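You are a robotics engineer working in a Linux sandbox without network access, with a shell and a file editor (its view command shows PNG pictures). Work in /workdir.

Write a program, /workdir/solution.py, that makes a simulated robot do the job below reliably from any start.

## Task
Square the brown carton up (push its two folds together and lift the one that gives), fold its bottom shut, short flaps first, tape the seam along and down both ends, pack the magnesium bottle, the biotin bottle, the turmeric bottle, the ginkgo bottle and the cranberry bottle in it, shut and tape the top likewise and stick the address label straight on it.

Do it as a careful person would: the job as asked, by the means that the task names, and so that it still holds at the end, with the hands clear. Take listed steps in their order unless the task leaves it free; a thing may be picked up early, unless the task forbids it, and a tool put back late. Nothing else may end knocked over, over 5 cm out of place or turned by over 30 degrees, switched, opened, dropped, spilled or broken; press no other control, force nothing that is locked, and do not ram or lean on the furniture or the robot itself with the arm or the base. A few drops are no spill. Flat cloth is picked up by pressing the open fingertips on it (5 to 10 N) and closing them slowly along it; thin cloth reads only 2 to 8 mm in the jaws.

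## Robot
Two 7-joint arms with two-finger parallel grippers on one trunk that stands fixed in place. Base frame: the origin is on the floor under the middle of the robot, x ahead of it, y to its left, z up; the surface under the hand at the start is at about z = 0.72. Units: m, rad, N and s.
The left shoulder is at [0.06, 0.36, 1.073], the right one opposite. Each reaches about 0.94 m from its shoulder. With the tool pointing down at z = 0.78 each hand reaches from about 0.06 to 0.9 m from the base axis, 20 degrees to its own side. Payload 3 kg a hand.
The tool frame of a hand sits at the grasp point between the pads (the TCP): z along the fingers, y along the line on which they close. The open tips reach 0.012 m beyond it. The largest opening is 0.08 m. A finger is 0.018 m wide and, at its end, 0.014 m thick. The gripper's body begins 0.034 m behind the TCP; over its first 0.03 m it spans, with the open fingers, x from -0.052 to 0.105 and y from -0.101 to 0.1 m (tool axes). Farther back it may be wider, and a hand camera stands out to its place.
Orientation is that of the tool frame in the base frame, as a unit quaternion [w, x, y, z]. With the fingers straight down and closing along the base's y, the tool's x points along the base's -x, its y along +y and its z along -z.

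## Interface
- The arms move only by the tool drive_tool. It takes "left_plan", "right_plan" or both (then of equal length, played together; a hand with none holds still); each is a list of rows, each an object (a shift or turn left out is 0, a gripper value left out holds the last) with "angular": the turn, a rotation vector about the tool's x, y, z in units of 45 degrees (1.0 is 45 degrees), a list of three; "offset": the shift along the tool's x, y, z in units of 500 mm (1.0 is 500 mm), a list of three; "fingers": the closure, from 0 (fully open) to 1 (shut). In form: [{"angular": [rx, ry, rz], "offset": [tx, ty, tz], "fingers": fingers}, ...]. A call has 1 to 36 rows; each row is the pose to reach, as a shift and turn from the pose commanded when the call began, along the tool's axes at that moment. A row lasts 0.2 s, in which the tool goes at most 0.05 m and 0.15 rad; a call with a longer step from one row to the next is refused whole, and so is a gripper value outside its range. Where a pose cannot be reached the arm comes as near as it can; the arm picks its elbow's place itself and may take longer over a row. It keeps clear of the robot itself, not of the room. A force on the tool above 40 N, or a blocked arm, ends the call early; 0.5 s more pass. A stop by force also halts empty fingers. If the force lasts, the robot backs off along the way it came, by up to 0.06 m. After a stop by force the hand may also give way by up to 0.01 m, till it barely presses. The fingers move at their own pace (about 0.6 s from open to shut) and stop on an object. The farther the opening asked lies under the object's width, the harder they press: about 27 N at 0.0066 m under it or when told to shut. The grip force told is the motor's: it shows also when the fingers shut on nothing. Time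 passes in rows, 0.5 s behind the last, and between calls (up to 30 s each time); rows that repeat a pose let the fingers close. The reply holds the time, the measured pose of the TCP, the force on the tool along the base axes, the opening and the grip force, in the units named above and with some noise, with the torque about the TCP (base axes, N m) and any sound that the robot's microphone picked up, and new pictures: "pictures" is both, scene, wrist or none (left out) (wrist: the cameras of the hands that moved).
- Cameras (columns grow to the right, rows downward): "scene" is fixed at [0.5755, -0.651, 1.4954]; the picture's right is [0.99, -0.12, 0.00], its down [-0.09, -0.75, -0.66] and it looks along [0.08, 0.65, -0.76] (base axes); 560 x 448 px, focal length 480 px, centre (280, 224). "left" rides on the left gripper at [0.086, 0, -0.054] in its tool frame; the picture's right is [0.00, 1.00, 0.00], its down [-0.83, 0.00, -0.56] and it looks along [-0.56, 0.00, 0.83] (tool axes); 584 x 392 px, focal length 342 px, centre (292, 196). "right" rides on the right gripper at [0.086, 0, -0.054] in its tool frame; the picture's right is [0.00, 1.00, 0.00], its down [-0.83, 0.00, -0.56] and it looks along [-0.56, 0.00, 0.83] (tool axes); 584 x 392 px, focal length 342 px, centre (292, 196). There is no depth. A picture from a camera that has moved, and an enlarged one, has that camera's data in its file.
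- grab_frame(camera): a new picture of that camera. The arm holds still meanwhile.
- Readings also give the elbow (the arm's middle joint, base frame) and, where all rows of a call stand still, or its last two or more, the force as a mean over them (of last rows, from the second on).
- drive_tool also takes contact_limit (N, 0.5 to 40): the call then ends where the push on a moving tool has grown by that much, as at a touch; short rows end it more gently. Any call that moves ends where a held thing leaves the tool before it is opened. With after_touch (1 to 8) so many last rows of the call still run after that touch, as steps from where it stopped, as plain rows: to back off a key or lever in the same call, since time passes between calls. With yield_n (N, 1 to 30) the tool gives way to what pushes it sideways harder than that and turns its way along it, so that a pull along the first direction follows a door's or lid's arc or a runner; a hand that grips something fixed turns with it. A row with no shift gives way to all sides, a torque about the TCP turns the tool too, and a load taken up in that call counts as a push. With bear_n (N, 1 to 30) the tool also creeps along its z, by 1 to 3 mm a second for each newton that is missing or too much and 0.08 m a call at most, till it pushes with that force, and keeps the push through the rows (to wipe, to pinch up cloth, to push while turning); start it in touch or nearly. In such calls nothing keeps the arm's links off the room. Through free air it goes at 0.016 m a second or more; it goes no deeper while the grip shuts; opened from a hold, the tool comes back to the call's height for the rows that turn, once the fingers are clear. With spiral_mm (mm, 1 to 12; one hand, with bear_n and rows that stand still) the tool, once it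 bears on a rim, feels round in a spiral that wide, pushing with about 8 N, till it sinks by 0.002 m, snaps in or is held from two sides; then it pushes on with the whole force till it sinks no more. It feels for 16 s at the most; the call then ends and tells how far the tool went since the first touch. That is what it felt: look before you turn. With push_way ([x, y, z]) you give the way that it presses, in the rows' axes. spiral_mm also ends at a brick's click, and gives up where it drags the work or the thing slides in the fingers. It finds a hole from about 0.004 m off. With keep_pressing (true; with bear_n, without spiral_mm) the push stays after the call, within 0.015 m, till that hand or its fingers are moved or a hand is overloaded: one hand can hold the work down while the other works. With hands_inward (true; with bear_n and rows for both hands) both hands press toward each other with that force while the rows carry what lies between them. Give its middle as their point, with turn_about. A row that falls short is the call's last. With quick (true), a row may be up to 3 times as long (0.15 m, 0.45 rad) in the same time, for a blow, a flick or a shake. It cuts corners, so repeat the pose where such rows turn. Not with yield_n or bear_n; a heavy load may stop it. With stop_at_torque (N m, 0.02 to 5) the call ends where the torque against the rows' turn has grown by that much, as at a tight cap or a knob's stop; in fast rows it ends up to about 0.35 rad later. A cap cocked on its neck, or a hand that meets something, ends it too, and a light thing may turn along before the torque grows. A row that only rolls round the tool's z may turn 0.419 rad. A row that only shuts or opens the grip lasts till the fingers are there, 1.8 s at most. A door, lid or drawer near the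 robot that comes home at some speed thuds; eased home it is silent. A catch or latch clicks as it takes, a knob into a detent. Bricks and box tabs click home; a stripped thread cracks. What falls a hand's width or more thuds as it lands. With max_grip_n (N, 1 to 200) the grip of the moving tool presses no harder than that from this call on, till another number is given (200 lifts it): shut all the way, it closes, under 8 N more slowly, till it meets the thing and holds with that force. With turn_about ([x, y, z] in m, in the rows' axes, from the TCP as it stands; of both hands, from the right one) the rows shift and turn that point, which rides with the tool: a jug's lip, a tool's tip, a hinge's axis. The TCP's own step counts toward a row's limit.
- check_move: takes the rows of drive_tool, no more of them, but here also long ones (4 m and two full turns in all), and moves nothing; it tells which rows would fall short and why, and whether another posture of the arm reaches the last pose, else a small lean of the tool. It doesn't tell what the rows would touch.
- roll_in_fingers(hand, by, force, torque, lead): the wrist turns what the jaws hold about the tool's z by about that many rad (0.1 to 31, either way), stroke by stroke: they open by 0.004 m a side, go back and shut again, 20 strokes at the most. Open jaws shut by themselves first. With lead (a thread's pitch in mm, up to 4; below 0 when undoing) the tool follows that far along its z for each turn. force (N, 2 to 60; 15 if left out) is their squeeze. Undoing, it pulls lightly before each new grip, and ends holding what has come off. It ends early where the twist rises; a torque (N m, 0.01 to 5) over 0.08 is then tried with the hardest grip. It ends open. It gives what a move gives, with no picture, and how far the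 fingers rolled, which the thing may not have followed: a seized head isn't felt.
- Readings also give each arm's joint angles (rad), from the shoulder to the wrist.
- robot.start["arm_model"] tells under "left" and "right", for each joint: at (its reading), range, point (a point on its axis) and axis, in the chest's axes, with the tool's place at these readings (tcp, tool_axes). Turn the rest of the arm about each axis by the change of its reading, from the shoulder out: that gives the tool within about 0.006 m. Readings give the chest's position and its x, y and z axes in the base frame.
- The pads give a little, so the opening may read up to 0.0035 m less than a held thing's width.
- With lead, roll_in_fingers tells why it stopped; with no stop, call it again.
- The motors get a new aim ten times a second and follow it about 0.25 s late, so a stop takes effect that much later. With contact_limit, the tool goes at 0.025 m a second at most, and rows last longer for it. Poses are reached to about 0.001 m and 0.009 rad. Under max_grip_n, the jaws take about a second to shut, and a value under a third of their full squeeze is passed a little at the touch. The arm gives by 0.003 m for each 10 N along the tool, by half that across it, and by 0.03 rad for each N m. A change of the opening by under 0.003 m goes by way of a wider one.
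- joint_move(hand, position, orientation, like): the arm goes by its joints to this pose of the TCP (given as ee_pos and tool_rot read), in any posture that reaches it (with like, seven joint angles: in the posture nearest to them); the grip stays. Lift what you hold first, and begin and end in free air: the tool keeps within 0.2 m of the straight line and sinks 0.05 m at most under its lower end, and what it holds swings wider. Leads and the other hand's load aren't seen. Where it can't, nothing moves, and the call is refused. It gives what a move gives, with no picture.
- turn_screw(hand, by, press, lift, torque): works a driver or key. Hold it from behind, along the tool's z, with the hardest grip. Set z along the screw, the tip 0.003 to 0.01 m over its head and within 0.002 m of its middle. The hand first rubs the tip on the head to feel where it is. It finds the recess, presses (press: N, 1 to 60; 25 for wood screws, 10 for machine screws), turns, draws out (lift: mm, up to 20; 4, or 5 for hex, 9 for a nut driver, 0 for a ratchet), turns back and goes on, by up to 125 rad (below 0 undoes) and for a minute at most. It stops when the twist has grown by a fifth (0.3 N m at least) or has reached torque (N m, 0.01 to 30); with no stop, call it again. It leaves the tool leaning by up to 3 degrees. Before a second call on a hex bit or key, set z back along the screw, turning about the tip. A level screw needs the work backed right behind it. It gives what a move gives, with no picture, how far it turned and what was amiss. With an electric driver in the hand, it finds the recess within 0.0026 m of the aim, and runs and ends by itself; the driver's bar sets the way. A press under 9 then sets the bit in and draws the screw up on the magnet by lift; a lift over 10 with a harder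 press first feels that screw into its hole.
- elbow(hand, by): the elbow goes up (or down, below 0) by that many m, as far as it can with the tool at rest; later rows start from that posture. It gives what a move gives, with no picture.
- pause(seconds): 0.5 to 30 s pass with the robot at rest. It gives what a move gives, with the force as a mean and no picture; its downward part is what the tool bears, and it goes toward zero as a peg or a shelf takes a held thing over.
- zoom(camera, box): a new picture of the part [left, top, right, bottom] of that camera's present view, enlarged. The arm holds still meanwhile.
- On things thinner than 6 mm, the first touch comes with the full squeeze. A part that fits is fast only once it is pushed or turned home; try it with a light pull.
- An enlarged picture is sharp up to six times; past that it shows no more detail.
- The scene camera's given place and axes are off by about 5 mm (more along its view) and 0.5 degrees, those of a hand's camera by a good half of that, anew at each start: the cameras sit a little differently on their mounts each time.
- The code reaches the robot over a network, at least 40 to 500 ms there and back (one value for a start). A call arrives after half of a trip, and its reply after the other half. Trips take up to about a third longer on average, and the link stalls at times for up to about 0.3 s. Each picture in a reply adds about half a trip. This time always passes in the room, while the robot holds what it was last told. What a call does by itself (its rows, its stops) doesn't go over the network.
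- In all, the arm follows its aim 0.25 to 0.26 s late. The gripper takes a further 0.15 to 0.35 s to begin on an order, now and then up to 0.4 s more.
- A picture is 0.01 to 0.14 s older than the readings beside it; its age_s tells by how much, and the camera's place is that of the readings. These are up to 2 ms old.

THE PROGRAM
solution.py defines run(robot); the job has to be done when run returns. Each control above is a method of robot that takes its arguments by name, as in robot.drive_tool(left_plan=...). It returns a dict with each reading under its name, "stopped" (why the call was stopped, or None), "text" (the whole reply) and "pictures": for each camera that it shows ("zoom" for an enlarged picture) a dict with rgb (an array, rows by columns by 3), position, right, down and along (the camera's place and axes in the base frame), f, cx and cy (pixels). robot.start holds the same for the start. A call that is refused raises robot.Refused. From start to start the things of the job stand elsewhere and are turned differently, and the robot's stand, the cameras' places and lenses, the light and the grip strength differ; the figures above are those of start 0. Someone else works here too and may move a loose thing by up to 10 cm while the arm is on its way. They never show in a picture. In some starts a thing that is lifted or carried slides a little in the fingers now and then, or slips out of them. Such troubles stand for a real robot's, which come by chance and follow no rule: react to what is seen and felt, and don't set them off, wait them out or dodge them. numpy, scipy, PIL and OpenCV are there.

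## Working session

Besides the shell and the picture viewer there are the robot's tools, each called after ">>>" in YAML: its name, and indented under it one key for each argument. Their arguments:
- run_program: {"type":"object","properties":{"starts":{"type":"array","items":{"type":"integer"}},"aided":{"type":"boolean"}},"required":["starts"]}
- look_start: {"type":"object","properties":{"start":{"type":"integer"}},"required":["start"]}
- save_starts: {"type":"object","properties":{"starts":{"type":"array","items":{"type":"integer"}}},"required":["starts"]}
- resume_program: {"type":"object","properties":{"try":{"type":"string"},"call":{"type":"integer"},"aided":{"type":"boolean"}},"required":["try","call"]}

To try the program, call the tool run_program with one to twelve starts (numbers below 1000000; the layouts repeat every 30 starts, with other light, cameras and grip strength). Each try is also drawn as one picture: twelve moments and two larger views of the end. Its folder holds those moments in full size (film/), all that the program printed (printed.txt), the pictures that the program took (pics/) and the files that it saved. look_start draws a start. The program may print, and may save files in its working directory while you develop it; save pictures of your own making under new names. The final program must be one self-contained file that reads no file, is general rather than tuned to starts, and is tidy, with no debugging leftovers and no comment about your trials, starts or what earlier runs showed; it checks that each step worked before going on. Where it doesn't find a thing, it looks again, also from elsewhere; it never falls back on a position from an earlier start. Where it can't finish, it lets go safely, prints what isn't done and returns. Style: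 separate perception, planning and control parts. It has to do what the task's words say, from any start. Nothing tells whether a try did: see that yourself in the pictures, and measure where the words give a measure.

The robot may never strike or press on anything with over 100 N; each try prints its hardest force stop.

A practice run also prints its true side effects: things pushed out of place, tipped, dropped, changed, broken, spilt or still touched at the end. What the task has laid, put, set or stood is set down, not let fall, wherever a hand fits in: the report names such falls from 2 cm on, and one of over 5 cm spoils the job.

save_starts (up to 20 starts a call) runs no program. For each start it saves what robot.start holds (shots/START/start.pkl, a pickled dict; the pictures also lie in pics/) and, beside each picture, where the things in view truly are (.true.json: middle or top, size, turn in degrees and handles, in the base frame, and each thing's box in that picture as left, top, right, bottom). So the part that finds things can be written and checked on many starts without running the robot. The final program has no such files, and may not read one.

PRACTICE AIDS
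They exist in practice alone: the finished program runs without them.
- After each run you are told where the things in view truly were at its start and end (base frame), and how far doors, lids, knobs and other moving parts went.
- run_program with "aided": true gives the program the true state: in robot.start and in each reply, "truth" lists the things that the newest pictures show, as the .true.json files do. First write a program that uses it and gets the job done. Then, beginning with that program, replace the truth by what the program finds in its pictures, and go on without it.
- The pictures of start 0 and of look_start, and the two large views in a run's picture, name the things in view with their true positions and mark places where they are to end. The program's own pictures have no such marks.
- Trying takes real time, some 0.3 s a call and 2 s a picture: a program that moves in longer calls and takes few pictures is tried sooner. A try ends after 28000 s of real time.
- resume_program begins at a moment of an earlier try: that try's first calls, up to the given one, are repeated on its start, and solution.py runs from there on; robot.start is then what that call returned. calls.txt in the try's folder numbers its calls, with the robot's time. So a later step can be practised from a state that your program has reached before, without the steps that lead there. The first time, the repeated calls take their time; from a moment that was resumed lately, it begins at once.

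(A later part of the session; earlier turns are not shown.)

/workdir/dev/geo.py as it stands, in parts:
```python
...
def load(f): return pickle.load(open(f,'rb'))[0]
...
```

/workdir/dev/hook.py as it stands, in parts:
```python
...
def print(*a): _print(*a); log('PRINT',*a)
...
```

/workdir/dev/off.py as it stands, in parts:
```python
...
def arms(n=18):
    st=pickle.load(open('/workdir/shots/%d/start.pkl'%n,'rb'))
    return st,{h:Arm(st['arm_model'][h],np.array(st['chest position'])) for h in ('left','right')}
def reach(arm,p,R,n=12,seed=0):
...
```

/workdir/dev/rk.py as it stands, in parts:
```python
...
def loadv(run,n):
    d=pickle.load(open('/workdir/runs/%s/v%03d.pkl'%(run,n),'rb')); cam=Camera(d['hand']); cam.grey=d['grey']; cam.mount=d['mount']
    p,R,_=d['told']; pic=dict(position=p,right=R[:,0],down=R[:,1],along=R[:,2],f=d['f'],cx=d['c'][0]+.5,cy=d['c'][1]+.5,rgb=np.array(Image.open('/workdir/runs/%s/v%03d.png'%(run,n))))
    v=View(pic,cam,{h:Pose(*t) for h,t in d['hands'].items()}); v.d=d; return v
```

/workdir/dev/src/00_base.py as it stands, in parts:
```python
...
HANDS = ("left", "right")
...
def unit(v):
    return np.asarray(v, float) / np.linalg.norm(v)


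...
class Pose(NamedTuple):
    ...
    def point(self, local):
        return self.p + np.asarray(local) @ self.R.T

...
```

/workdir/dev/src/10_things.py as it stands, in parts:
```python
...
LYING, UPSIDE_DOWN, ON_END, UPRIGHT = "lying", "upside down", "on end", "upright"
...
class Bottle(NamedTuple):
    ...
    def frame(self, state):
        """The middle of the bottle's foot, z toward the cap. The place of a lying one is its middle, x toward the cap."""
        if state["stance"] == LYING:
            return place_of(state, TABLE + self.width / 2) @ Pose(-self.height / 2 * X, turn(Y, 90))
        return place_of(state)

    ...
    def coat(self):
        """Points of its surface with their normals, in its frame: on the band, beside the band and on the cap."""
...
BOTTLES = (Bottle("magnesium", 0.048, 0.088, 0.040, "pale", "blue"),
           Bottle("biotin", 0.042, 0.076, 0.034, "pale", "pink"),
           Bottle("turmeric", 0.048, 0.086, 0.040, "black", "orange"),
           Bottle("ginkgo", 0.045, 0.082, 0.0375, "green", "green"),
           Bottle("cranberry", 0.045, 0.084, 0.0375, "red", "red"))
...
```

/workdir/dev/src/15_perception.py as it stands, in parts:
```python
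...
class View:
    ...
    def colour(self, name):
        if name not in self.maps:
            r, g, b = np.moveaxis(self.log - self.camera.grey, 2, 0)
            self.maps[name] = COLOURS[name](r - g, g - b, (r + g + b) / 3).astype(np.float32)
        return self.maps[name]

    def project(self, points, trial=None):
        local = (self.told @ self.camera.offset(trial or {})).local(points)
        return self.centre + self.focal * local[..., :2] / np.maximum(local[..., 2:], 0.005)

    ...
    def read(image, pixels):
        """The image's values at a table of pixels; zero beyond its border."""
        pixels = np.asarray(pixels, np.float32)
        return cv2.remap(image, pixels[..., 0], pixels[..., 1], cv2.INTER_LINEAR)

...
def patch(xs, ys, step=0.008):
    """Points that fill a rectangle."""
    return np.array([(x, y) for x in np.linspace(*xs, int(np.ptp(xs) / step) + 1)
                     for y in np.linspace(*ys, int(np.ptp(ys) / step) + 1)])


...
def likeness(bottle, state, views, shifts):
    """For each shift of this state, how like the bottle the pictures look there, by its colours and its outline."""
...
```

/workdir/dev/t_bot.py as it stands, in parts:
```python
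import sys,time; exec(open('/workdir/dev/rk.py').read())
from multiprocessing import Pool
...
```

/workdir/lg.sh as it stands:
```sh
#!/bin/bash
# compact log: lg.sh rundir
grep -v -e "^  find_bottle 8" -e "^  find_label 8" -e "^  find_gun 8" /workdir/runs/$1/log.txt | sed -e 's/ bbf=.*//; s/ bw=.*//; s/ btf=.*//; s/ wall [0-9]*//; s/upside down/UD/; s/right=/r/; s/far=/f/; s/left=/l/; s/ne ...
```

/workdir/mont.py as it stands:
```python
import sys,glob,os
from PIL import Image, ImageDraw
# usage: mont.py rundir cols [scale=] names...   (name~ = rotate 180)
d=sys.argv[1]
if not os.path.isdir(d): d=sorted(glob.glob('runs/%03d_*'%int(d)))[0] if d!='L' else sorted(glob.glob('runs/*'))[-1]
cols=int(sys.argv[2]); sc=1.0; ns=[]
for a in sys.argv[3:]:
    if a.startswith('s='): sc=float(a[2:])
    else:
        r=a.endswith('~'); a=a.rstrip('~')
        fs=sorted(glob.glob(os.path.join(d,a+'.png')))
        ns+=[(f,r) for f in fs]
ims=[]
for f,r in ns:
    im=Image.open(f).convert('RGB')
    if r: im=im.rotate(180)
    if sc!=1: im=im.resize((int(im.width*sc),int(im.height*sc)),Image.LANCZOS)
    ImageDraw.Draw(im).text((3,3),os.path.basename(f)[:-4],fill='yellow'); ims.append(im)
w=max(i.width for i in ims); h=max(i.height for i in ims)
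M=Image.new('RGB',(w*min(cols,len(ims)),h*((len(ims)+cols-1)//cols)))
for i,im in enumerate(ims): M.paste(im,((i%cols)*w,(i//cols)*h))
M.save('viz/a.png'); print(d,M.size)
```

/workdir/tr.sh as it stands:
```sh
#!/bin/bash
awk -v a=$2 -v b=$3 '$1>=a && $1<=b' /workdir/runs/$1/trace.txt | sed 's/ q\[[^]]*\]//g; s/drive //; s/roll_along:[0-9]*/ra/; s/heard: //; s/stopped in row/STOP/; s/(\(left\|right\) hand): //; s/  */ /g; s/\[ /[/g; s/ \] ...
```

```bash
cd /workdir; cat dev/rk.py dev/mont.py; python3 dev/mont.py /tmp/a.png 2 1 runs/076_start65/v339.png runs/076_start65/v351.png runs/076_start66/v311.png runs/076_start66/v323.png; ./tr.sh 076_start65 345 412 170
```

```text
# offline reach with the new sources
import pickle,glob
_g={}
exec(open('/workdir/dev/off.py').read(),_g)
exec(open('/workdir/dev/pt.py').read())
_st,ARM=_g['arms'](18)
def opts(hand,poses,n=12):
    if isinstance(poses,Pose): poses=[poses]
    _g['options'](ARM[hand],[(p.p,p.R) for p in poses],n)
def follow(hand,poses,posture):
    q=np.array(POSTURES[posture][hand] if isinstance(posture,str) else posture,float); a=ARM[hand]; out=[]
    for p in poses:
        q,e=a.ik(p.p,p.R,q,n=60,centre=0.02); m=np.minimum(q-a.lim[:,0],a.lim[:,1]-q); out.append((round(e,3),round(m.min(),2),int(m.argmin())+1))
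    return out,q.round(2)
def loadv(run,n):
    d=pickle.load(open('/workdir/runs/%s/v%03d.pkl'%(run,n),'rb')); cam=Camera(d['hand']); cam.grey=d['grey']; cam.mount=d['mount']
    p,R,_=d['told']; pic=dict(position=p,right=R[:,0],down=R[:,1],along=R[:,2],f=d['f'],cx=d['c'][0]+.5,cy=d['c'][1]+.5,rgb=np.array(Image.open('/workdir/runs/%s/v%03d.png'%(run,n))))
    v=View(pic,cam,{h:Pose(*t) for h,t in d['hands'].items()}); v.d=d; return v
import sys,glob
from PIL import Image
def mont(files,out,cols=3,scale=1.0):
    ims=[Image.open(f).convert('RGB') for f in files]; w,h=[int(v*scale) for v in ims[0].size]
    M=Image.new('RGB',(w*cols,h*((len(ims)+cols-1)//cols)))
    for i,m in enumerate(ims): M.paste(m.resize((w,h)),(i%cols*w,i//cols*h))
    M.save(out)
if __name__=='__main__': mont(sys.argv[4:],sys.argv[1],int(sys.argv[2]),float(sys.argv[3]))
345 591 put_bottle:1797 L [0.575 -0.147 0.81] F[0.4 -0.2 0.] g0.0333 | 
346 593 set_bottle_down:1788 L [0.576 -0.147 0.803] F[0.6 -0.2 1.5] g0.0333 | STOP 5 the force on the tool changed by as much as was asked; the commanded pose now lies on
347 594 set_bottle_down:1791 L [0.575 -0.148 0.803] F[0.8 1. 1.5] g0.0403 | 
348 596 put_bottle:1799 L [0.578 -0.147 0.953] F[-0.1 0.4 0.8] g0.0403 | 
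349 598 pack_bottle:1894 L [0.664 0.099 0.95] F[-0.1 -0.3 -0.4] g0.0403 | 
350 599 come:1415 L [0.698 0.103 0.905] F[-0.2 -0.4 -0.1] g0.0801 | 
352 603 joint come:1414 L [0.553 0.168 1.08] F[0.1 -0.1 -0.5] g0.0801 | 
353 604 come:1415 L [0.553 0.169 1.045] F[0. 0.1 0.5] g0.0801 | 
355 606 come:1415 L [0.553 0.038 1.043] F[-0.4 0.1 0.] g0.0801 | 
357 612 joint come:1414 L [0.697 0.104 1.08] F[-0.1 0.5 0.6] g0.0801 | 
358 614 come:1415 L [0.697 0.103 0.904] F[0.7 0.6 1.1] g0.0801 | 
360 618 joint come:1414 L [0.554 0.169 1.08] F[0.3 0.6 0.] g0.0801 | 
361 619 come:1415 L [0.554 0.169 1.044] F[0.2 -0.1 -0.2] g0.0801 | 
363 622 come:1415 L [0.552 0.037 1.044] F[-0.1 -0.5 -0.2] g0.0801 | 
365 627 joint come:1414 L [0.697 0.103 1.08] F[-0.4 0.4 0.1] g0.0801 | 
366 629 come:1415 L [0.697 0.104 0.905] F[-0.4 1. -0.4] g0.0801 | 
368 633 joint come:1414 L [0.554 0.168 1.08] F[0.1 -0.6 0.4] g0.0801 | 
369 634 come:1415 L [0.554 0.169 1.044] F[-0.3 0.5 1.1] g0.0801 | 
371 637 come:1415 L [0.553 0.039 1.043] F[1.2 -0.9 0.] g0.0801 | 
373 642 joint come:1414 L [0.697 0.104 1.08] F[0.4 0. -0.5] g0.0801 | 
374 644 come:1415 L [0.697 0.106 0.906] F[-0.6 -0.6 -0.4] g0.0801 | 
376 648 joint come:1414 L [0.554 0.169 1.08] F[-0.1 -0.2 -0.3] g0.0801 | 
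377 649 come:1415 L [0.555 0.17 1.043] F[0.1 -0.4 1.1] g0.0801 | 
379 652 come:1415 L [0.555 0.037 1.043] F[-1. -0.3 1.] g0.0801 | 
381 657 joint come:1414 L [0.697 0.104 1.081] F[0.6 -0.8 0.3] g0.0801 | 
382 659 come:1415 L [0.694 0.105 0.908] F[-0.3 -0.6 0.2] g0.0801 | 
384 663 joint come:1414 L [0.553 0.169 1.08] F[-0.5 -0.5 0.5] g0.0801 | 
385 664 come:1415 L [0.555 0.169 1.043] F[-0.6 0.2 0.1] g0.0801 | 
387 667 come:1415 L [0.553 0.039 1.044] F[-0.4 0. -0.2] g0.0801 | 
389 672 joint come:1414 L [0.698 0.103 1.081] F[-0.6 0.2 0.3] g0.0801 | 
390 674 come:1415 L [0.696 0.103 0.903] F[-0.6 0.4 -0.1] g0.0801 | 
392 678 joint come:1414 L [0.554 0.169 1.08] F[0.1 0.2 1.] g0.0801 | 
393 680 come:1415 L [0.552 0.168 1.045] F[-0.6 -0.6 -0.4] g0.0801 | 
395 682 come:1415 L [0.555 0.037 1.044] F[0.1 0.8 0.6] g0.0801 | 
397 688 joint come:1414 L [0.697 0.104 1.08] F[-0.1 0. -0.1] g0.0801 | 
398 689 come:1415 L [0.695 0.104 0.904] F[-0.1 0. 0.] g0.0801 | 
400 694 joint come:1414 L [0.554 0.169 1.081] F[-0.2 -0.2 1.] g0.0801 | 
401 694 come:1415 L [0.553 0.169 1.042] F[0.1 -0.2 0.5] g0.0801 | 
403 697 come:1415 L [0.553 0.041 1.042] F[0.4 -0.5 0.3] g0.0801 | 
405 701 come:1415 L [0.605 0.446 1.043] F[0.3 0.5 -0.5] g0.0801 | 
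407 703 come:1415 L [0.606 0.315 1.045] F[0.1 0.4 0.1] g0.0801 | 
409 708 joint come:1414 L [0.696 0.104 1.08] F[0.2 0.9 0.5] g0.0801 | 
410 710 come:1415 L [0.695 0.103 0.907] F[-1. -1.1 -0.4] g0.0801 | 
412 714 joint come:1414 L [0.553 0.169 1.08] F[0.7 0.3 -1.3] g0.0801 | 
```

View /tmp/a.png

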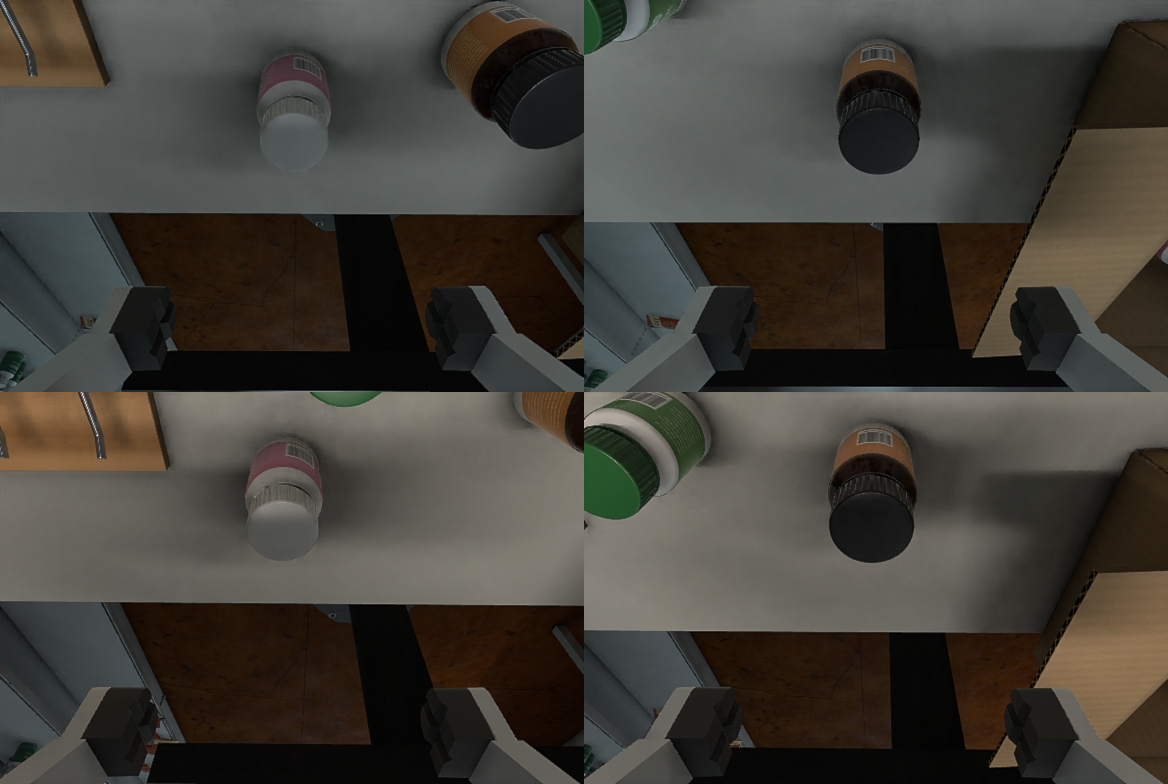

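```bash
cd /workdir; ./tr.sh 076_start65 409 430 200; python3 dev/mont.py /tmp/a.png 3 0.6 runs/076_start65/v{404,408,411,414,416,418}.png; grep -A3 -B1 "^41[0-5] " runs/076_start65/trace.txt | sed 's/.*\(q\[[^]]*\]\).*/\1/' | head; ./lg.sh 076_start70 200 | tail -22 | head -12; ./tr.sh 076_start70 178 191 260
```

```text
409 708 joint come:1414 L [0.696 0.104 1.08] F[0.2 0.9 0.5] g0.0801 | 
410 710 come:1415 L [0.695 0.103 0.907] F[-1. -1.1 -0.4] g0.0801 | 
412 714 joint come:1414 L [0.553 0.169 1.08] F[0.7 0.3 -1.3] g0.0801 | 
413 715 come:1415 L [0.554 0.168 1.042] F[0.4 0.6 1.2] g0.0801 | 
415 718 come:1415 L [0.552 0.039 1.042] F[-0.1 0.8 0.5] g0.0801 | 
417 721 come:1415 L [0.609 0.445 1.043] F[-0.3 -0.5 0.3] g0.0801 | 
419 724 come:1415 L [0.607 0.316 1.045] F[-0.1 0.6 -0.3] g0.0801 | 
421 727 come:1415 L [0.606 0.215 1.044] F[0.9 0. -0.3] g0.0801 | 
423 730 come:1415 L [0.606 0.084 1.042] F[0. -0.1 -0.4] g0.0801 | 
425 733 come:1415 L [0.607 0.015 1.044] F[0.2 -0.5 0.] g0.0801 | 
427 735 come:1415 L [0.606 -0.116 1.044] F[-0.5 0.5 -0.4] g0.0801 | 
429 737 withdraw:1459 L [0.606 -0.113 1.102] F[-0.3 0.1 -0.6] g0.0801 | 
q[-0.4  1.1  1.6  1.2 -1.1  1.8 -2.3]
q[-0.5  1.3  1.4  1.4 -1.2  1.6 -2.2]
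q[ 0.6 -0.1 -0.2  2.1 -0.   1.1 -0. ]
q[ 0.6 -0.  -0.2  2.1 -0.   1.  -0.1]
q[ 0.7  0.2 -0.1  1.9  0.   1.1  1. ]
q[ 0.2  0.1 -0.4  2.1  0.   1.  -0.6]
q[ 0.4  0.  -0.3  2.1  0.   1.   0.5]
q[ 0.4  0.1 -0.2  2.   0.   1.1 -0.2]
  File "solution.py", line 2102, in run
    try: _run(_R)
         ~~~~^^^^
  File "solution.py", line 2013, in run
    job.back_off()
    ~~~~~~~~~~~~^^
  File "solution.py", line 1438, in back_off
    arms.rise(HIGH - 0.04)
    ~~~~~~~~~^^^^^^^^^^^^^
  File "solution.py", line 1201, in rise
    self.move(**low)
    ~~~~~~~~~^^^^^^^
178 332 come:1415 R [0.639 -0.35 1.046] F[-0.5 -0.3 0.4] g0.0795 | 
180 335 come:1415 R [0.639 -0.481 1.044] F[-0.4 0. 0.3] g0.0795 | 
182 338 come:1415 R [0.607 -0.314 1.048] F[0.2 0.8 0.5] g0.0795 | 
184 341 come:1415 R [0.606 -0.447 1.045] F[-0.2 -0.7 0.] g0.0795 | 
186 343 come:1415 R [0.61 -0.202 1.046] F[2.8 -8.3 1.5] g0.0788 | right hand out of reach, approached as far as the arm can: row 7 (row 7: the arm would meet the other arm; short by 0.006 m and 0.017 rad)
187 344 withdraw:1459 R [0.612 -0.2 1.106] F[0.2 -0.2 0.8] g0.0796 | 
188 346 withdraw:1459 L [0.599 -0.126 0.949] F[-0.9 -0.1 0.5] g0.0797 | left hand out of reach, approached as far as the arm can: row 3 (row 3: the arm would meet the other arm; short by 0.02 m and 0.0 rad)
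189 347 back_off:1438 L [0.599 -0.126 0.952] F[0.5 -0.1 0.4] g0.0797 | left hand out of reach, approached as far as the arm can: row 1 (row 1: the arm would meet the other arm; short by 0.031 m and 0.0 rad)
190 348 withdraw:1459 L [0.592 -0.125 0.97] F[0. 0. 0.8] g0.0797 | left hand out of reach, approached as far as the arm can: row 2 (row 2: the arm would meet the other arm; short by 0.02 m and 0.0 rad)
191 349 back_off:1438 L [0.592 -0.124 0.99] F[0.1 0.4 -0.4] g0.0797 | left hand out of reach, approached as far as the arm can: row 1 (row 1: the arm would meet the other arm; short by 0.017 m and 0.0 rad)
```

View /tmp/a.png

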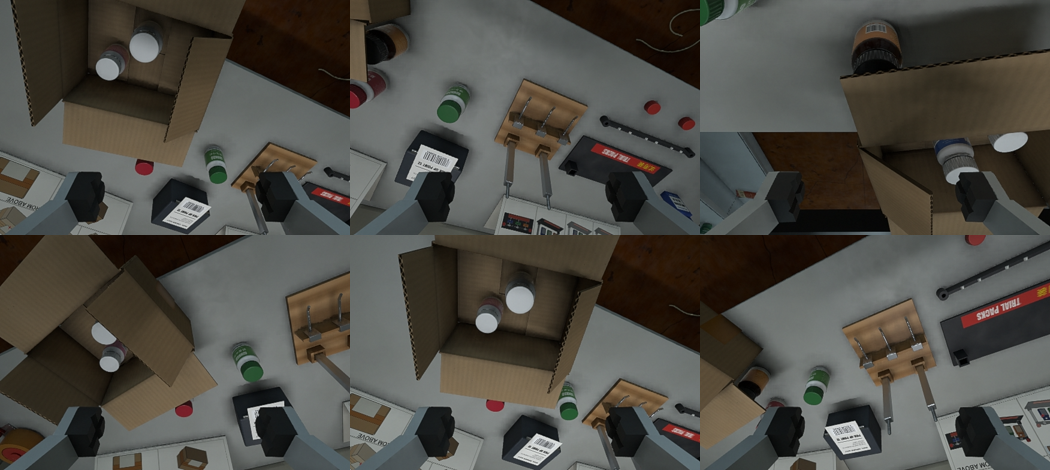

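```bash
cd /workdir; ./lg.sh 076_start70 140 | grep -v -e '^  *File' -e '~~' | sed -n 1,40p | cut -c1-140 | tail -22; ./lg.sh 076_start62 140 | grep -B22 -A22 "not stayed" | grep -v find_bottle; grep -E "^(33[2-8]|35[0278]|36[056]) " runs/076_start65/trace.txt | sed 's/F\[[^]]*\]//; s/  */ /g' | cut -c1-120
```

```text
  find_gun 149 red tape gun x=0.783 y=-0.416 yaw=2 
  seat 157 {'aside': 0.0012, 'sink': 0.0075, 'pivot': -3.5346} 
  TEXT 159 hang_gun:1718 heard: thud stopped in row 36 (right hand): the held thing left the tool; the commanded pose is now the measured on
PRINT Trying again: stopped in row 36 (right hand): the held thing left the tool; the commanded pose is now the measured one
  TEXT 160 withdraw:1459 stopped in row 1 (right hand): the held thing left the tool; the commanded pose is now the measured one
PRINT While backing off: stopped in row 1 (right hand): the held thing left the tool; the commanded pose is now the measured one
  see 167 UD x=0.653 y=-0.127 yaw=0 c88 r52 f88 l51 n88 sup 0.86  
STEP seal call 167 t=310
  see 174 UD x=0.654 y=-0.124 yaw=-0 c89 r90 f88 l90 n88 sup 0.94  
  find_gun 177 red tape gun None 
  find_gun 181 red tape gun None 
  find_gun 183 red tape gun None 
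  find_gun 185 red tape gun None 
  TEXT 186 come:1415 right hand out of reach, approached as far as the arm can: row 7 (row 7: the arm would meet the other arm; short by 0.0
PRINT Trying again: the right hand does not reach its goal
  TEXT 188 withdraw:1459 left hand out of reach, approached as far as the arm can: row 3 (row 3: the arm would meet the other arm; short by 
PRINT While backing off: the left hand does not reach its goal
  TEXT 189 back_off:1438 left hand out of reach, approached as far as the arm can: row 1 (row 1: the arm would meet the other arm; short by 
PRINT Giving up: the left hand does not reach its goal
  TEXT 190 withdraw:1459 left hand out of reach, approached as far as the arm can: row 2 (row 2: the arm would meet the other arm; short by 
PRINT While backing off: the left hand does not reach its goal
  TEXT 191 back_off:1438 left hand out of reach, approached as far as the arm can: row 1 (row 1: the arm would meet the other arm; short by 
  see 74 lying x=0.627 y=-0.165 yaw=2 c18 r0 f0 l0 n0 sup 0.94  
STEP square_up call 74 t=105
  see 90 lying x=0.628 y=-0.165 yaw=2 c84 r0 f0 l0 n0 sup 0.97  
  see 99 UD x=0.676 y=-0.132 yaw=-90 c81 r-1 f-2 l-2 n0 sup 0.93  
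STEP fold_bottom_in call 99 t=154
  see 114 UD x=0.667 y=-0.130 yaw=-91 c87 r-2 f85 l24 n85 sup 0.84  
STEP fold_bottom_in call 114 t=186
  see 129 UD x=0.668 y=-0.132 yaw=-92 c88 r-3 f88 l43 n88 sup 0.91  
STEP slide call 129 t=217
  see 143 UD x=0.655 y=-0.127 yaw=-180 c89 r-1 f88 l40 n88 sup 0.90  
STEP fold_bottom_shut call 143 t=242
  see 159 UD x=0.655 y=-0.130 yaw=1 c88 r46 f88 l40 n88 sup 0.83  
STEP seal call 159 t=273
  see 166 UD x=0.655 y=-0.129 yaw=1 c89 r90 f88 l87 n88 sup 0.96  
  find_gun 169 red tape gun x=0.762 y=-0.469 yaw=4 
  seat 177 {'aside': -0.0002, 'sink': -0.0012, 'pivot': 0.2622} 
  seat 180 {'aside': -0.0004, 'sink': -0.002, 'pivot': -0.1068} 
  roll 183 7 6 [0. 0. 0.] grip 40
  roll 190 11 10 [-2.  0. -4.] grip 40
  roll 204 25 19 [ 7.  0. -4.] grip 40
  TEXT 230 tape:1708 heard: snap
  see 244 UD x=0.655 y=-0.128 yaw=3 c88 r55 f88 l84 n88 sup 0.86  
PRINT The bottom has not stayed shut
  see 251 UD x=0.655 y=-0.127 yaw=3 c88 r81 f88 l83 n88 sup 0.80  
STEP seal call 251 t=408
  see 258 UD x=0.656 y=-0.125 yaw=2 c89 r90 f88 l87 n88 sup 0.95  
  find_gun 261 red tape gun x=0.759 y=-0.466 yaw=4 
  seat 269 {'aside': -0.0003, 'sink': -0.0007, 'pivot': 0.5073} 
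  seat 272 {'aside': -0.0002, 'sink': -0.0021, 'pivot': -0.1589} 
  roll 275 6 6 [1. 0. 0.] grip 40
  roll 281 11 10 [-2.  0. -3.] grip 40
  roll 295 30 19 [ 9.  0. -3.] grip 40
  TEXT 326 tape:1708 heard: snap
  see 340 UD x=0.656 y=-0.124 yaw=4 c88 r86 f88 l83 n88 sup 0.85  
  see 347 UD x=0.655 y=-0.122 yaw=2 c89 r81 f88 l83 n88 sup 0.75  
STEP tip_over call 347 t=546
  see 363 on end x=0.687 y=-0.179 yaw=-1 c92 r0 f0 l0 n0 sup 0.76  
STEP stand_upright call 363 t=580
  see 378 upright x=0.627 y=-0.131 yaw=-0 c92 r-2 f-2 l-2 n-1 sup 0.91  
STEP spread_flaps call 378 t=610
  see 388 upright x=0.627 y=-0.133 yaw=-0 c92 r-82 f-2 l-82 n-3 sup 0.92  
STEP pack call 388 t=635
  see 396 upright x=0.627 y=-0.134 yaw=0 c92 r-84 f-1 l-83 n-2 sup 0.96  
332 568 drive put_bottle:1797 L [ 0.624 -0.123 0.829] g0.0395 q[ 0.7 0.9 0. 1.3 -0. 0.9 -0.1] | 
333 570 drive set_bottle_down:1788 L [ 0.624 -0.12 0.81 ] g0.0395 q[ 0.7 0.9 0. 1.3 -0. 0.9 -0.1] | stopped in row 5 (le
334 571 drive set_bottle_down:1791 L [ 0.624 -0.12 0.81 ] g0.0463 q[ 0.7 0.9 0. 1.3 -0. 0.9 -0.1] | 
335 573 drive put_bottle:1799 L [ 0.623 -0.124 0.952] g0.0463 q[ 0.7 0.7 0.1 1.3 -0. 1.1 -0.1] | 
336 574 drive pack_bottle:1894 L [0.66 0.098 0.955] g0.0463 q[ 0.4 0.4 0. 1.8 -0. 0.9 -0.4] | 
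337 578 joint come:1414 L [0.672 0.218 1.08 ] g0.0463 q[-0.7 1.4 1.9 1.5 -1.3 2. -2.3] | 
338 580 drive come:1415 L [0.673 0.216 0.895] g0.0794 q[-0.8 1.4 1.5 1.7 -1.3 1.6 -2.3] | 
350 599 drive come:1415 L [0.698 0.103 0.905] g0.0801 q[-0.5 1.3 1.4 1.4 -1.2 1.6 -2.2] | 
352 603 joint come:1414 L [0.553 0.168 1.08 ] g0.0801 q[ 0.5 -0. -0.2 2.1 -0. 1.1 -0. ] | 
357 612 joint come:1414 L [0.697 0.104 1.08 ] g0.0801 q[-0.4 1.1 1.6 1.2 -1.1 1.8 -2.3] | 
358 614 drive come:1415 L [0.697 0.103 0.904] g0.0801 q[-0.5 1.3 1.4 1.4 -1.2 1.6 -2.2] | 
360 618 joint come:1414 L [0.554 0.169 1.08 ] g0.0801 q[ 0.6 -0. -0.2 2.1 -0. 1.1 -0. ] | 
365 627 joint come:1414 L [0.697 0.103 1.08 ] g0.0801 q[-0.4 1.1 1.6 1.2 -1.1 1.8 -2.3] | 
366 629 drive come:1415 L [0.697 0.104 0.905] g0.0801 q[-0.5 1.3 1.4 1.4 -1.2 1.6 -2.2] | 
```

```bash
cd /workdir; ./tr.sh 076_start70 148 162 200; ls runs/076_start70/film; python3 dev/mont.py /tmp/a.png 3 0.7 runs/076_start70/v{177,179,181,183,185}.png runs/076_start70/film/$(ls runs/076_start70/film | tail -3 | head -1)
```

```text
148 278 come:1415 R [0.698 -0.442 0.964] F[-0.3 0.1 0.5] g0.0798 | 
150 280 take_gun:1656 R [0.739 -0.436 0.777] F[-1.8 0.5 0.2] g0.0497 | 
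151 282 take_gun:1657 R [0.741 -0.434 0.752] F[-0.1 -0.3 0.9] g0.0497 | 
152 282 take_gun:1657 R [0.74 -0.434 0.752] F[-0.4 0.7 -0.4] g0.0497 | 
153 283 take_gun:1657 R [0.741 -0.433 0.752] F[0. -0.8 0.7] g0.0497 | 
154 284 take_gun:1658 R [0.741 -0.434 0.752] F[0.7 -0.4 0.] g0.0279 | 
155 286 take_gun:1659 R [0.759 -0.433 0.753] F[-0.3 -0.4 0.1] g0.0279 | 
156 288 take_gun:1660 R [0.759 -0.433 0.754] F[0.5 -0.7 0.] g0.0222 | 
158 290 take_gun:1665 R [0.76 -0.431 0.794] F[0.7 0.3 -4.9] g0.0217 | 
159 298 hang_gun:1718 R [0.818 -0.287 1.163] F[-0.1 0.2 -0.1] g0.0000 | thud STOP 36 the held thing left the tool; the commanded pose is now the measured one
160 299 withdraw:1459 L [0.614 -0.125 0.927] F[-1.1 0.6 7.1] g0.0802 | STOP 1 the held thing left the tool; the commanded pose is now the measured one
161 301 back_off:1438 L [0.614 -0.125 1.076] F[0.5 -0.4 0.1] g0.0802 | 
162 302 part_hands:1427 L [0.614 0.007 1.076] F[0.3 -0.4 0.4] g0.0802 | 
00_0s.png
01_17s.png
02_42s.png
03_57s.png
04_82s.png
05_107s.png
06_128s.png
07_165s.png
08_201s.png
09_245s.png
10_304s.png
11_349s.png
```

View /tmp/a.png

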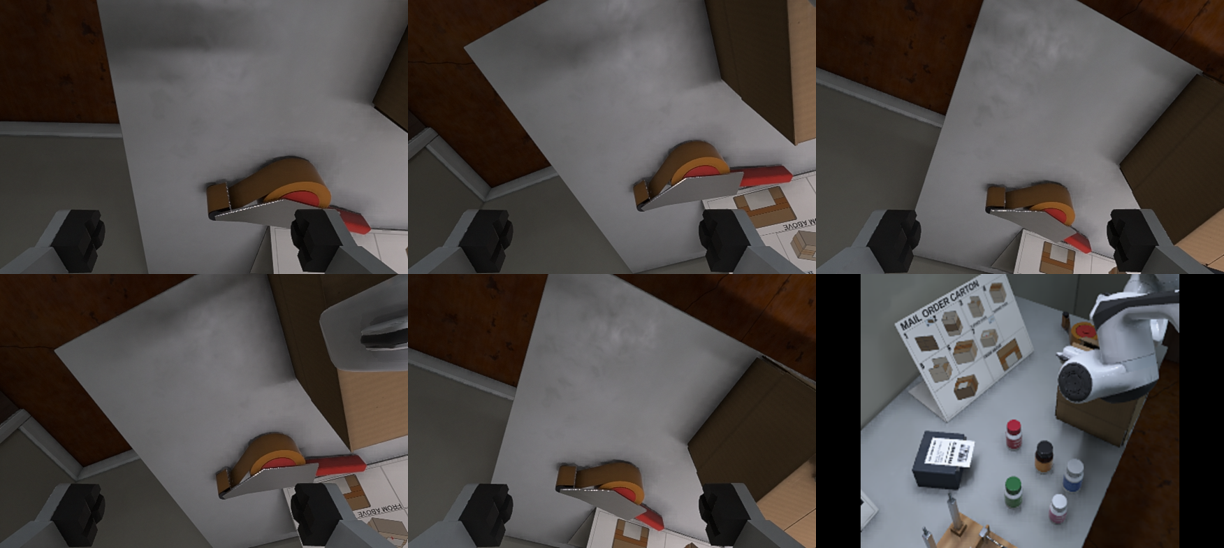

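```bash
cd /workdir; ls runs; grep -H "TEXT.*left the tool" runs/*/log.txt | sed 's/runs.//; s/.log.txt//' | cut -c1-110; grep -H "seat" runs/076*/log.txt | sed 's/runs.//; s/.log.txt//; s/[{}:,]//g' | awk '{print $1,$3,$5,$7,$9}' | paste - - | head -20; grep -c . /dev/null; grep -h "STOP\|stopped" runs/076_start6[79]/log.txt | cut -c1-250
```

```text
002_start1
004_start15
005_start18
006_start18
007_start15
008_start18
009_start18
010_start18
011_start18
012_start18
013_start18
014_start18
015_start18
016_start18
017_start18
018_start18
019_start18
020_start18
021_start18
022_start18
023_start18
024_start18
025_start18
026_start18
027_start18
028_start18
029_start18
030_start18
031_start18
032_start18
033_start18
034_start18
035_start18
036_start18
037_start18
038_start18
039_start18
040_start18
041_start18
042_start18
043_start18
044_start18
045_start18
046_start18
047_start18
048_start18
049_start18
050_start18
051_start18
052_start18
053_start18
054_start18
055_start30
055_start31
055_start32
055_start33
055_start34
055_start35
055_start36
055_start37
055_start38
055_start39
055_start40
055_start41
056_start18
057_start18
058_start18
059_start18
060_start18
061_start18
062_start18
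063_start18
064_start18
065_start18
066_start0
066_start1
066_start2
066_start3
067_start0
067_start10
067_start2
067_start3
067_start4
067_start5
067_start6
067_start7
067_start8
067_start9
068_start9
069_start9
070_start9
071_start13
071_start14
071_start15
071_start2
071_start3
071_start8
072_start15
073_start15
074_start15
075_start15
076_start60
076_start61
076_start62
076_start63
076_start64
076_start65
076_start66
076_start67
076_start68
076_start69
076_start70
076_start71
066_start1:  TEXT 647 tape:1467 heard: thud stopped in row 8 (right hand): the held thing left the tool; the c
067_start0:  TEXT 380 take_bottle:1567 heard: thud, thud, thud stopped in row 6 (left hand): the held thing le
067_start4:  TEXT 354 pack:1595 stopped in row 3 (left hand): the held thing left the tool; the commanded pose
067_start4:  TEXT 375 pack:1595 heard: thud stopped in row 13 (left hand): the held thing left the tool; the c
067_start6:  TEXT 449 tape:1486 stopped in row 7 (right hand): the held thing left the tool; the commanded pos
071_start15:  TEXT 16 take_bottle:1641 stopped in row 6 (left hand): the held thing left the tool; the command
071_start3:  TEXT 60 take_bottle:1641 stopped in row 6 (left hand): the held thing left the tool; the commande
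076_start70:  TEXT 159 hang_gun:1718 heard: thud stopped in row 36 (right hand): the held thing left the tool;
076_start70:  TEXT 160 withdraw:1459 stopped in row 1 (right hand): the held thing left the tool; the commande
076_start60 42 0.0021 0.0022 -0.2873	076_start60 195 0.0016 0.0026 0.1027
076_start60 198 0.0004 0.0023 -0.5011	076_start61 24 0.0019 0.0061 -0.7618
076_start61 194 0.0019 0.0059 -2.0935	076_start61 198 0.0031 0.0025 -1.0056
076_start62 24 -0.0002 -0.0009 0.4999	076_start62 177 -0.0002 -0.0012 0.2622
076_start62 180 -0.0004 -0.002 -0.1068	076_start62 269 -0.0003 -0.0007 0.5073
076_start62 272 -0.0002 -0.0021 -0.1589	076_start63 186 0.0014 0.0076 -0.9857
076_start63 190 0.0011 0.0019 -0.3195	076_start64 42 -0.0007 0.0016 1.061
076_start64 197 -0.0008 -0.0006 0.5887	076_start64 200 -0.0013 -0.0005 0.7758
076_start65 24 0.0022 0.0021 -0.1199	076_start65 205 0.0022 0.003 0.3151
076_start65 209 0.0007 0.0035 0.9124	076_start66 24 0.0011 -0.0008 -0.8572
076_start66 177 0.0009 0.002 0.3894	076_start66 181 0.002 0.0003 -0.3704
076_start67 155 0.0013 0.0007 0.7017	076_start67 159 0.0015 0.0036 1.7753
076_start68 198 0.0022 0.0014 -0.1163	076_start68 202 0.0022 0.0035 -0.0956
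076_start69 176 0.0005 0.0005 1.3334	076_start69 180 0.0007 0.0051 2.2414
076_start70 157 0.0012 0.0075 -3.5346	076_start71 42 -0.0007 0.0034 0.7825
076_start71 195 -0.0005 0.0022 0.4082	076_start71 198 0.001 0.0048 2.5981
0
```

```bash
cd /workdir; for s in 60 61 62 63 64 65 66 67 68 69 70 71; do echo -n "$s: "; grep "^STEP" runs/076_start$s/log.txt | awk '{printf "%s ",$2}' | sed 's/fold_bottom/fb/g' | cut -c1-200; echo; done; grep -h "find_bottle" runs/076_start6[18]/log.txt | sed -n 6,16p; grep -h "N)" runs/076_start6[79]/trace.txt | head -3; grep -i "force" runs/076_start6[79]/trace.txt | grep -v "as much as" | cut -c1-330
```

```text
60: make_room draw_near draw_near push_folds square_up fb_in fb_in slide fb_shut seal tip_over stand_upright spread_flaps pack pack pack pack pack pack 

61: draw_near draw_near push_folds square_up fb_in fb_in fb_in slide fb_shut seal tip_over stand_upright spread_flaps pack pack 

62: draw_near draw_near push_folds square_up fb_in fb_in slide fb_shut seal seal tip_over stand_upright spread_flaps pack pack pack 

63: make_room draw_near draw_near push_folds square_up fb_in fb_in slide fb_shut seal tip_over stand_upright spread_flaps pack pack pack pack pack pack 

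64: make_room draw_near draw_near push_folds square_up fb_in fb_in slide fb_shut seal tip_over stand_upright spread_flaps pack pack pack pack pack pack 

65: draw_near draw_near draw_near push_folds square_up fb_in fb_in fb_in slide fb_shut seal tip_over stand_upright spread_flaps pack 

66: draw_near draw_near push_folds square_up fb_in fb_in slide fb_shut seal tip_over stand_upright spread_flaps pack pack pack pack pack pack 

67: draw_near push_folds square_up fb_in fb_in slide fb_shut seal tip_over stand_upright spread_flaps pack 

68: draw_near push_folds square_up fb_in fb_in slide fb_shut seal tip_over stand_upright spread_flaps pack pack 

69: make_room draw_near push_folds square_up fb_in fb_in slide fb_shut seal tip_over stand_upright spread_flaps pack pack 

70: draw_near push_folds square_up fb_in fb_in slide fb_shut seal seal 

71: make_room draw_near draw_near push_folds square_up fb_in fb_in slide fb_shut seal tip_over stand_upright spread_flaps pack pack 

  find_bottle 314 magnesium bottle x=0.602 y=0.130 yaw=0 stance=upright 
  find_bottle 327 biotin bottle x=0.653 y=0.236 yaw=0 stance=upright 
  find_bottle 339 turmeric bottle x=0.420 y=0.020 yaw=100 stance=lying 
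  find_bottle 344 turmeric bottle x=0.702 y=0.131 yaw=0 stance=upright 
  find_bottle 347 turmeric bottle x=0.472 y=0.034 yaw=105 stance=lying 
  find_bottle 352 turmeric bottle x=0.703 y=0.131 yaw=0 stance=upright 
  find_bottle 355 turmeric bottle x=0.422 y=0.013 yaw=125 stance=lying 
  find_bottle 360 turmeric bottle x=0.702 y=0.131 yaw=0 stance=upright 
  find_bottle 363 turmeric bottle x=0.441 y=0.020 yaw=114 stance=lying 
  find_bottle 368 turmeric bottle x=0.702 y=0.131 yaw=0 stance=upright 
  find_bottle 371 turmeric bottle x=0.444 y=0.023 yaw=111 stance=lying 
runs/076_start67/trace.txt:361 636 joint come:1414 L [0.669 0.106 0.886] F[-0.2 -0.5  0.3] g0.0800 q[-0.4  1.2  1.3  1.5 -1.2  1.6 -2.1] | stopped (left hand): the force on the tool passed its limit at 40 N (the readings are from after the stop); the commanded pose is now the measured one
runs/076_start69/trace.txt:404 870 joint come:1414 L [0.531 0.079 0.886] F[-0.6  0.2 -0.8] g0.0796 q[-0.6  1.1  1.4  2.  -1.1  1.4 -1.7] | stopped (left hand): the force on the tool passed its limit at 56 N (the readings are from after the stop); the commanded pose is now the measured one
```

```bash
cd /workdir; cat dev/t_bot.py | head -50; cat dev/pt.py; cat > /tmp/t.py <<'EOF'
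exec(open('/workdir/dev/rk.py').read())
b=BOTTLES[2]
for run,n,xy in (('076_start65',351,(.696,.104)),('076_start66',323,(.723,.12)),('076_start60',345,(.72,.125)),('076_start63',335,(.733,.113)),('076_start65',8,(.696,.104)),('076_start66',8,(.723,.12)),('076_start60',8,(.72,.125)),('076_start60',348,(.72,.125)),('076_start63',338,(.733,.113))):
    v=loadv(run,n); fr=b.frame(dict(x=xy[0],y=xy[1],stance=UPRIGHT)); out=[]
    for part in b.coat():
        pts,nr=fr.point(part[:,:3]),part[:,3:]; f=nr@unit(v.told.p-pts.mean(0))>.5
        px=v.project(pts[f])[None]; L=(v.read(v.log,px)[0]-v.camera.grey); o=v.read(v.colour('orange'),px)[0]
        out.append('v%s a+b %.2f or %.2f'%(np.percentile(L.mean(1),(15,50,85)).round(1),np.median(L[:,0]-L[:,2]),o.mean()))
    print(run,n,' | '.join(out[:2]), 'L %.2f'%likeness(b,dict(x=xy[0],y=xy[1],stance=UPRIGHT),[v],patch((-.004,.004),(-.004,.004),.002)@np.eye(2,3)).max())
import pickle
m=pickle.load(open('/workdir/shots/18/start.pkl','rb'))['arm_model']
for h in HANDS: print(h,[np.round(j['range'],2).tolist() for j in m[h]['joints']] if 'joints' in m[h] else m[h].keys())
EOF
python3 /tmp/t.py
```

```text
import sys,time; exec(open('/workdir/dev/rk.py').read())
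from multiprocessing import Pool
DBG=[]; GT=pickle.load(open('/workdir/dev/lying_gt.pk','rb'))
def job(a):
    run,ns,name,near=a; views=[loadv(run,n) for n in ns]; b=next(b for b in BOTTLES if b.name==name); t=views[-1].d['truth'].get(name+' bottle')
    if not t or t['centre'][2]<.7: return
    c=np.array(t['centre']); 
    px=[v.project(c[None])[0] for v in views]; vis=all(20<p[0]<564 and 20<p[1]<372 and v.clear[int(p[1]),int(p[0])]>0 for p,v in zip(px,views))
    if not vis: return
    t0=time.time(); r=find_bottle(views,b,dict(x=c[0]+.004,y=c[1]-.004) if near else None); ly=t.get('tilt',0)>45
    e=r and np.hypot(r['x']-c[0],r['y']-c[1]); ok='none' if r is None else 'ok' if (r['stance']==LYING)==ly and e<.008 and (not ly or abs(wrap(r['yaw']-GT[run,name]))<15) else 'BAD'
    bs={s:max([f for f in DBG if f[2]['stance']==s],key=lambda f:f[0]) for s in (UPRIGHT,LYING)}
    return (ok,ly,run,ns,name,near,e and round(e*1000,1),{s[0]:(round(float(f[0]),2),int(1000*np.hypot(f[2]['x']-c[0],f[2]['y']-c[1]))) for s,f in bs.items()},round(time.time()-t0,1),r)
if __name__=='__main__':
    A=[]
    for d in sorted(glob.glob('/workdir/runs/071_*')):
        run=d.split('/')[-1]; ns=[int(f[-7:-4]) for f in sorted(glob.glob(d+'/v*.pkl'))]
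        k=next(i for i,n in enumerate(ns) if i>8 and pickle.load(open(d+'/v%03d.pkl'%n,'rb'))['told'][0][2]>1.09)
        for b in BOTTLES:
            A+=[(run,ns[k:k+2],b.name,0),(run,ns[k+2:k+4],b.name,0),(run,[ns[0],ns[4]],b.name,0)]+[(run,[n],b.name,1) for n in ns[k+4:]]
    R=[r for r in Pool(2).map(job,A) if r]; pickle.dump(R,open('/tmp/bot.pk','wb'))
    print(Counter((r[0],r[1],r[5]) for r in R)); 
    for r in R:
        if r[0]!='ok': print(r[0],int(r[1]),r[2][9:],*r[3:-2],r[-1] and (round(r[-1]['sup'],2),r[1] and int(wrap(r[-1]['yaw']-GT[r[2],r[4]]))))
    for ly in (0,1):
        m=[r for r in R if r[0]=='ok' and r[1]==ly]; print(ly,'err',np.percentile([r[6] for r in m],[50,90,100]),'margin',np.percentile([(r[7]['l'][0]-r[7]['u'][0])*(2*ly-1) for r in m],[0,5,25,50]).round(2),'time',np.mean([r[8] for r in m]))
import pickle,glob,time,sys
for f in sorted(glob.glob('/workdir/dev/src/[012]*.py')): exec(open(f).read())
from PIL import Image
np.set_printoptions(precision=3,suppress=True,linewidth=170)
def loadviews(n):
    d=pickle.load(open('/workdir/runs/055_start%d/views.pkl'%n,'rb')); cams={h:Camera(h) for h in HANDS}; V={}; T={}
    for k,(pic,truth,poses,gaps) in d.items():
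        V[k]=View(pic,cams['left' if k[0]=='l' else 'right'],{h:Pose(*poses[h],gaps[h]) for h in HANDS})
        for t in truth: T[t['name']]=t
    return cams,V,T
def overlay(view,shapes,zoom=1):
    im=np.clip(view.rgb*(1.0*150/np.exp(view.camera.grey[1]))*(0.6+0.4*view.clear[...,None]),0,255).astype(np.uint8)
    im=cv2.resize(im,None,fx=zoom,fy=zoom,interpolation=cv2.INTER_CUBIC)
    for s in shapes:
        w,nm=view.outline(s)
        if len(w):
            for u,v in (view.project(w@np.vstack(s))+0.5)*zoom-0.5: im[int(round(v)),int(round(u))]=(0,255,255)
    return im
def sheet(ims,cols,name='/workdir/viz/a.png'):
    h=max(i.shape[0] for i in ims); w=max(i.shape[1] for i in ims); M=np.zeros((h*((len(ims)+cols-1)//cols),w*cols,3),np.uint8)
    for k,i in enumerate(ims): M[k//cols*h:k//cols*h+i.shape[0],k%cols*w:k%cols*w+i.shape[1]]=i
    Image.fromarray(M).save(name)Traceback (most recent call last):
  File "/tmp/t.py", line 7, in <module>
    px=v.project(pts[f])[None]; L=(v.read(v.log,px)[0]-v.camera.grey); o=v.read(v.colour('orange'),px)[0]
                                   ~~~~~~^^^^^^^^^^
  File "<string>", line 87, in read
cv2.error: OpenCV(4.12.0) /io/opencv/modules/imgproc/src/imgwarp.cpp:1703: error: (-215:Assertion failed) !_map1.empty() in function 'remap'
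```

```bash
cd /workdir; sed -i "s/f=nr@unit(v.told.p-pts.mean(0))>.5/f=nr@unit(v.told.p-pts.mean(0)); f=f>.7*f.max()/" /tmp/t.py; python3 /tmp/t.py
```

```text
076_start65 351 v[-0.6 -0.5 -0.3] a+b 0.58 or 0.58 | v[-1.8 -1.2 -0.5] a+b 0.20 or 0.08 L 0.77
076_start66 323 v[-0.7 -0.6 -0.5] a+b 0.51 or 0.49 | v[-1.7 -0.9 -0.6] a+b 0.19 or 0.18 L 0.67
076_start60 345 v[-0.7 -0.6 -0.4] a+b 0.66 or 0.61 | v[-1.8 -1.2 -0.6] a+b 0.22 or 0.11 L 0.70
076_start63 335 v[-0.9 -0.7 -0.6] a+b 0.52 or 0.52 | v[-2.  -1.4 -0.7] a+b 0.27 or 0.08 L 0.73
076_start65 8 v[-0.8 -0.7 -0.6] a+b 0.86 or 1.00 | v[-2.1 -1.2 -0.5] a+b 0.39 or 0.11 L 0.84
076_start66 8 v[-0.8 -0.7 -0.6] a+b 0.79 or 0.97 | v[-1.9 -0.9 -0.5] a+b 0.33 or 0.31 L 0.86
076_start60 8 v[-1.  -0.8 -0.7] a+b 0.85 or 0.75 | v[-2.  -1.2 -0.6] a+b 0.37 or 0.20 L 0.70
076_start60 348 v[-0.8 -0.7 -0.5] a+b 0.74 or 0.74 | v[-2.1 -1.  -0.5] a+b 0.77 or 0.22 L 0.79
076_start63 338 v[-0.8 -0.7 -0.5] a+b 0.65 or 0.75 | v[-2.  -1.1 -0.6] a+b 0.28 or 0.27 L 0.80
left dict_keys(['at', 'range', 'point', 'axis', 'slides', 'tcp', 'tool_axes'])
right dict_keys(['at', 'range', 'point', 'axis', 'slides', 'tcp', 'tool_axes'])
```

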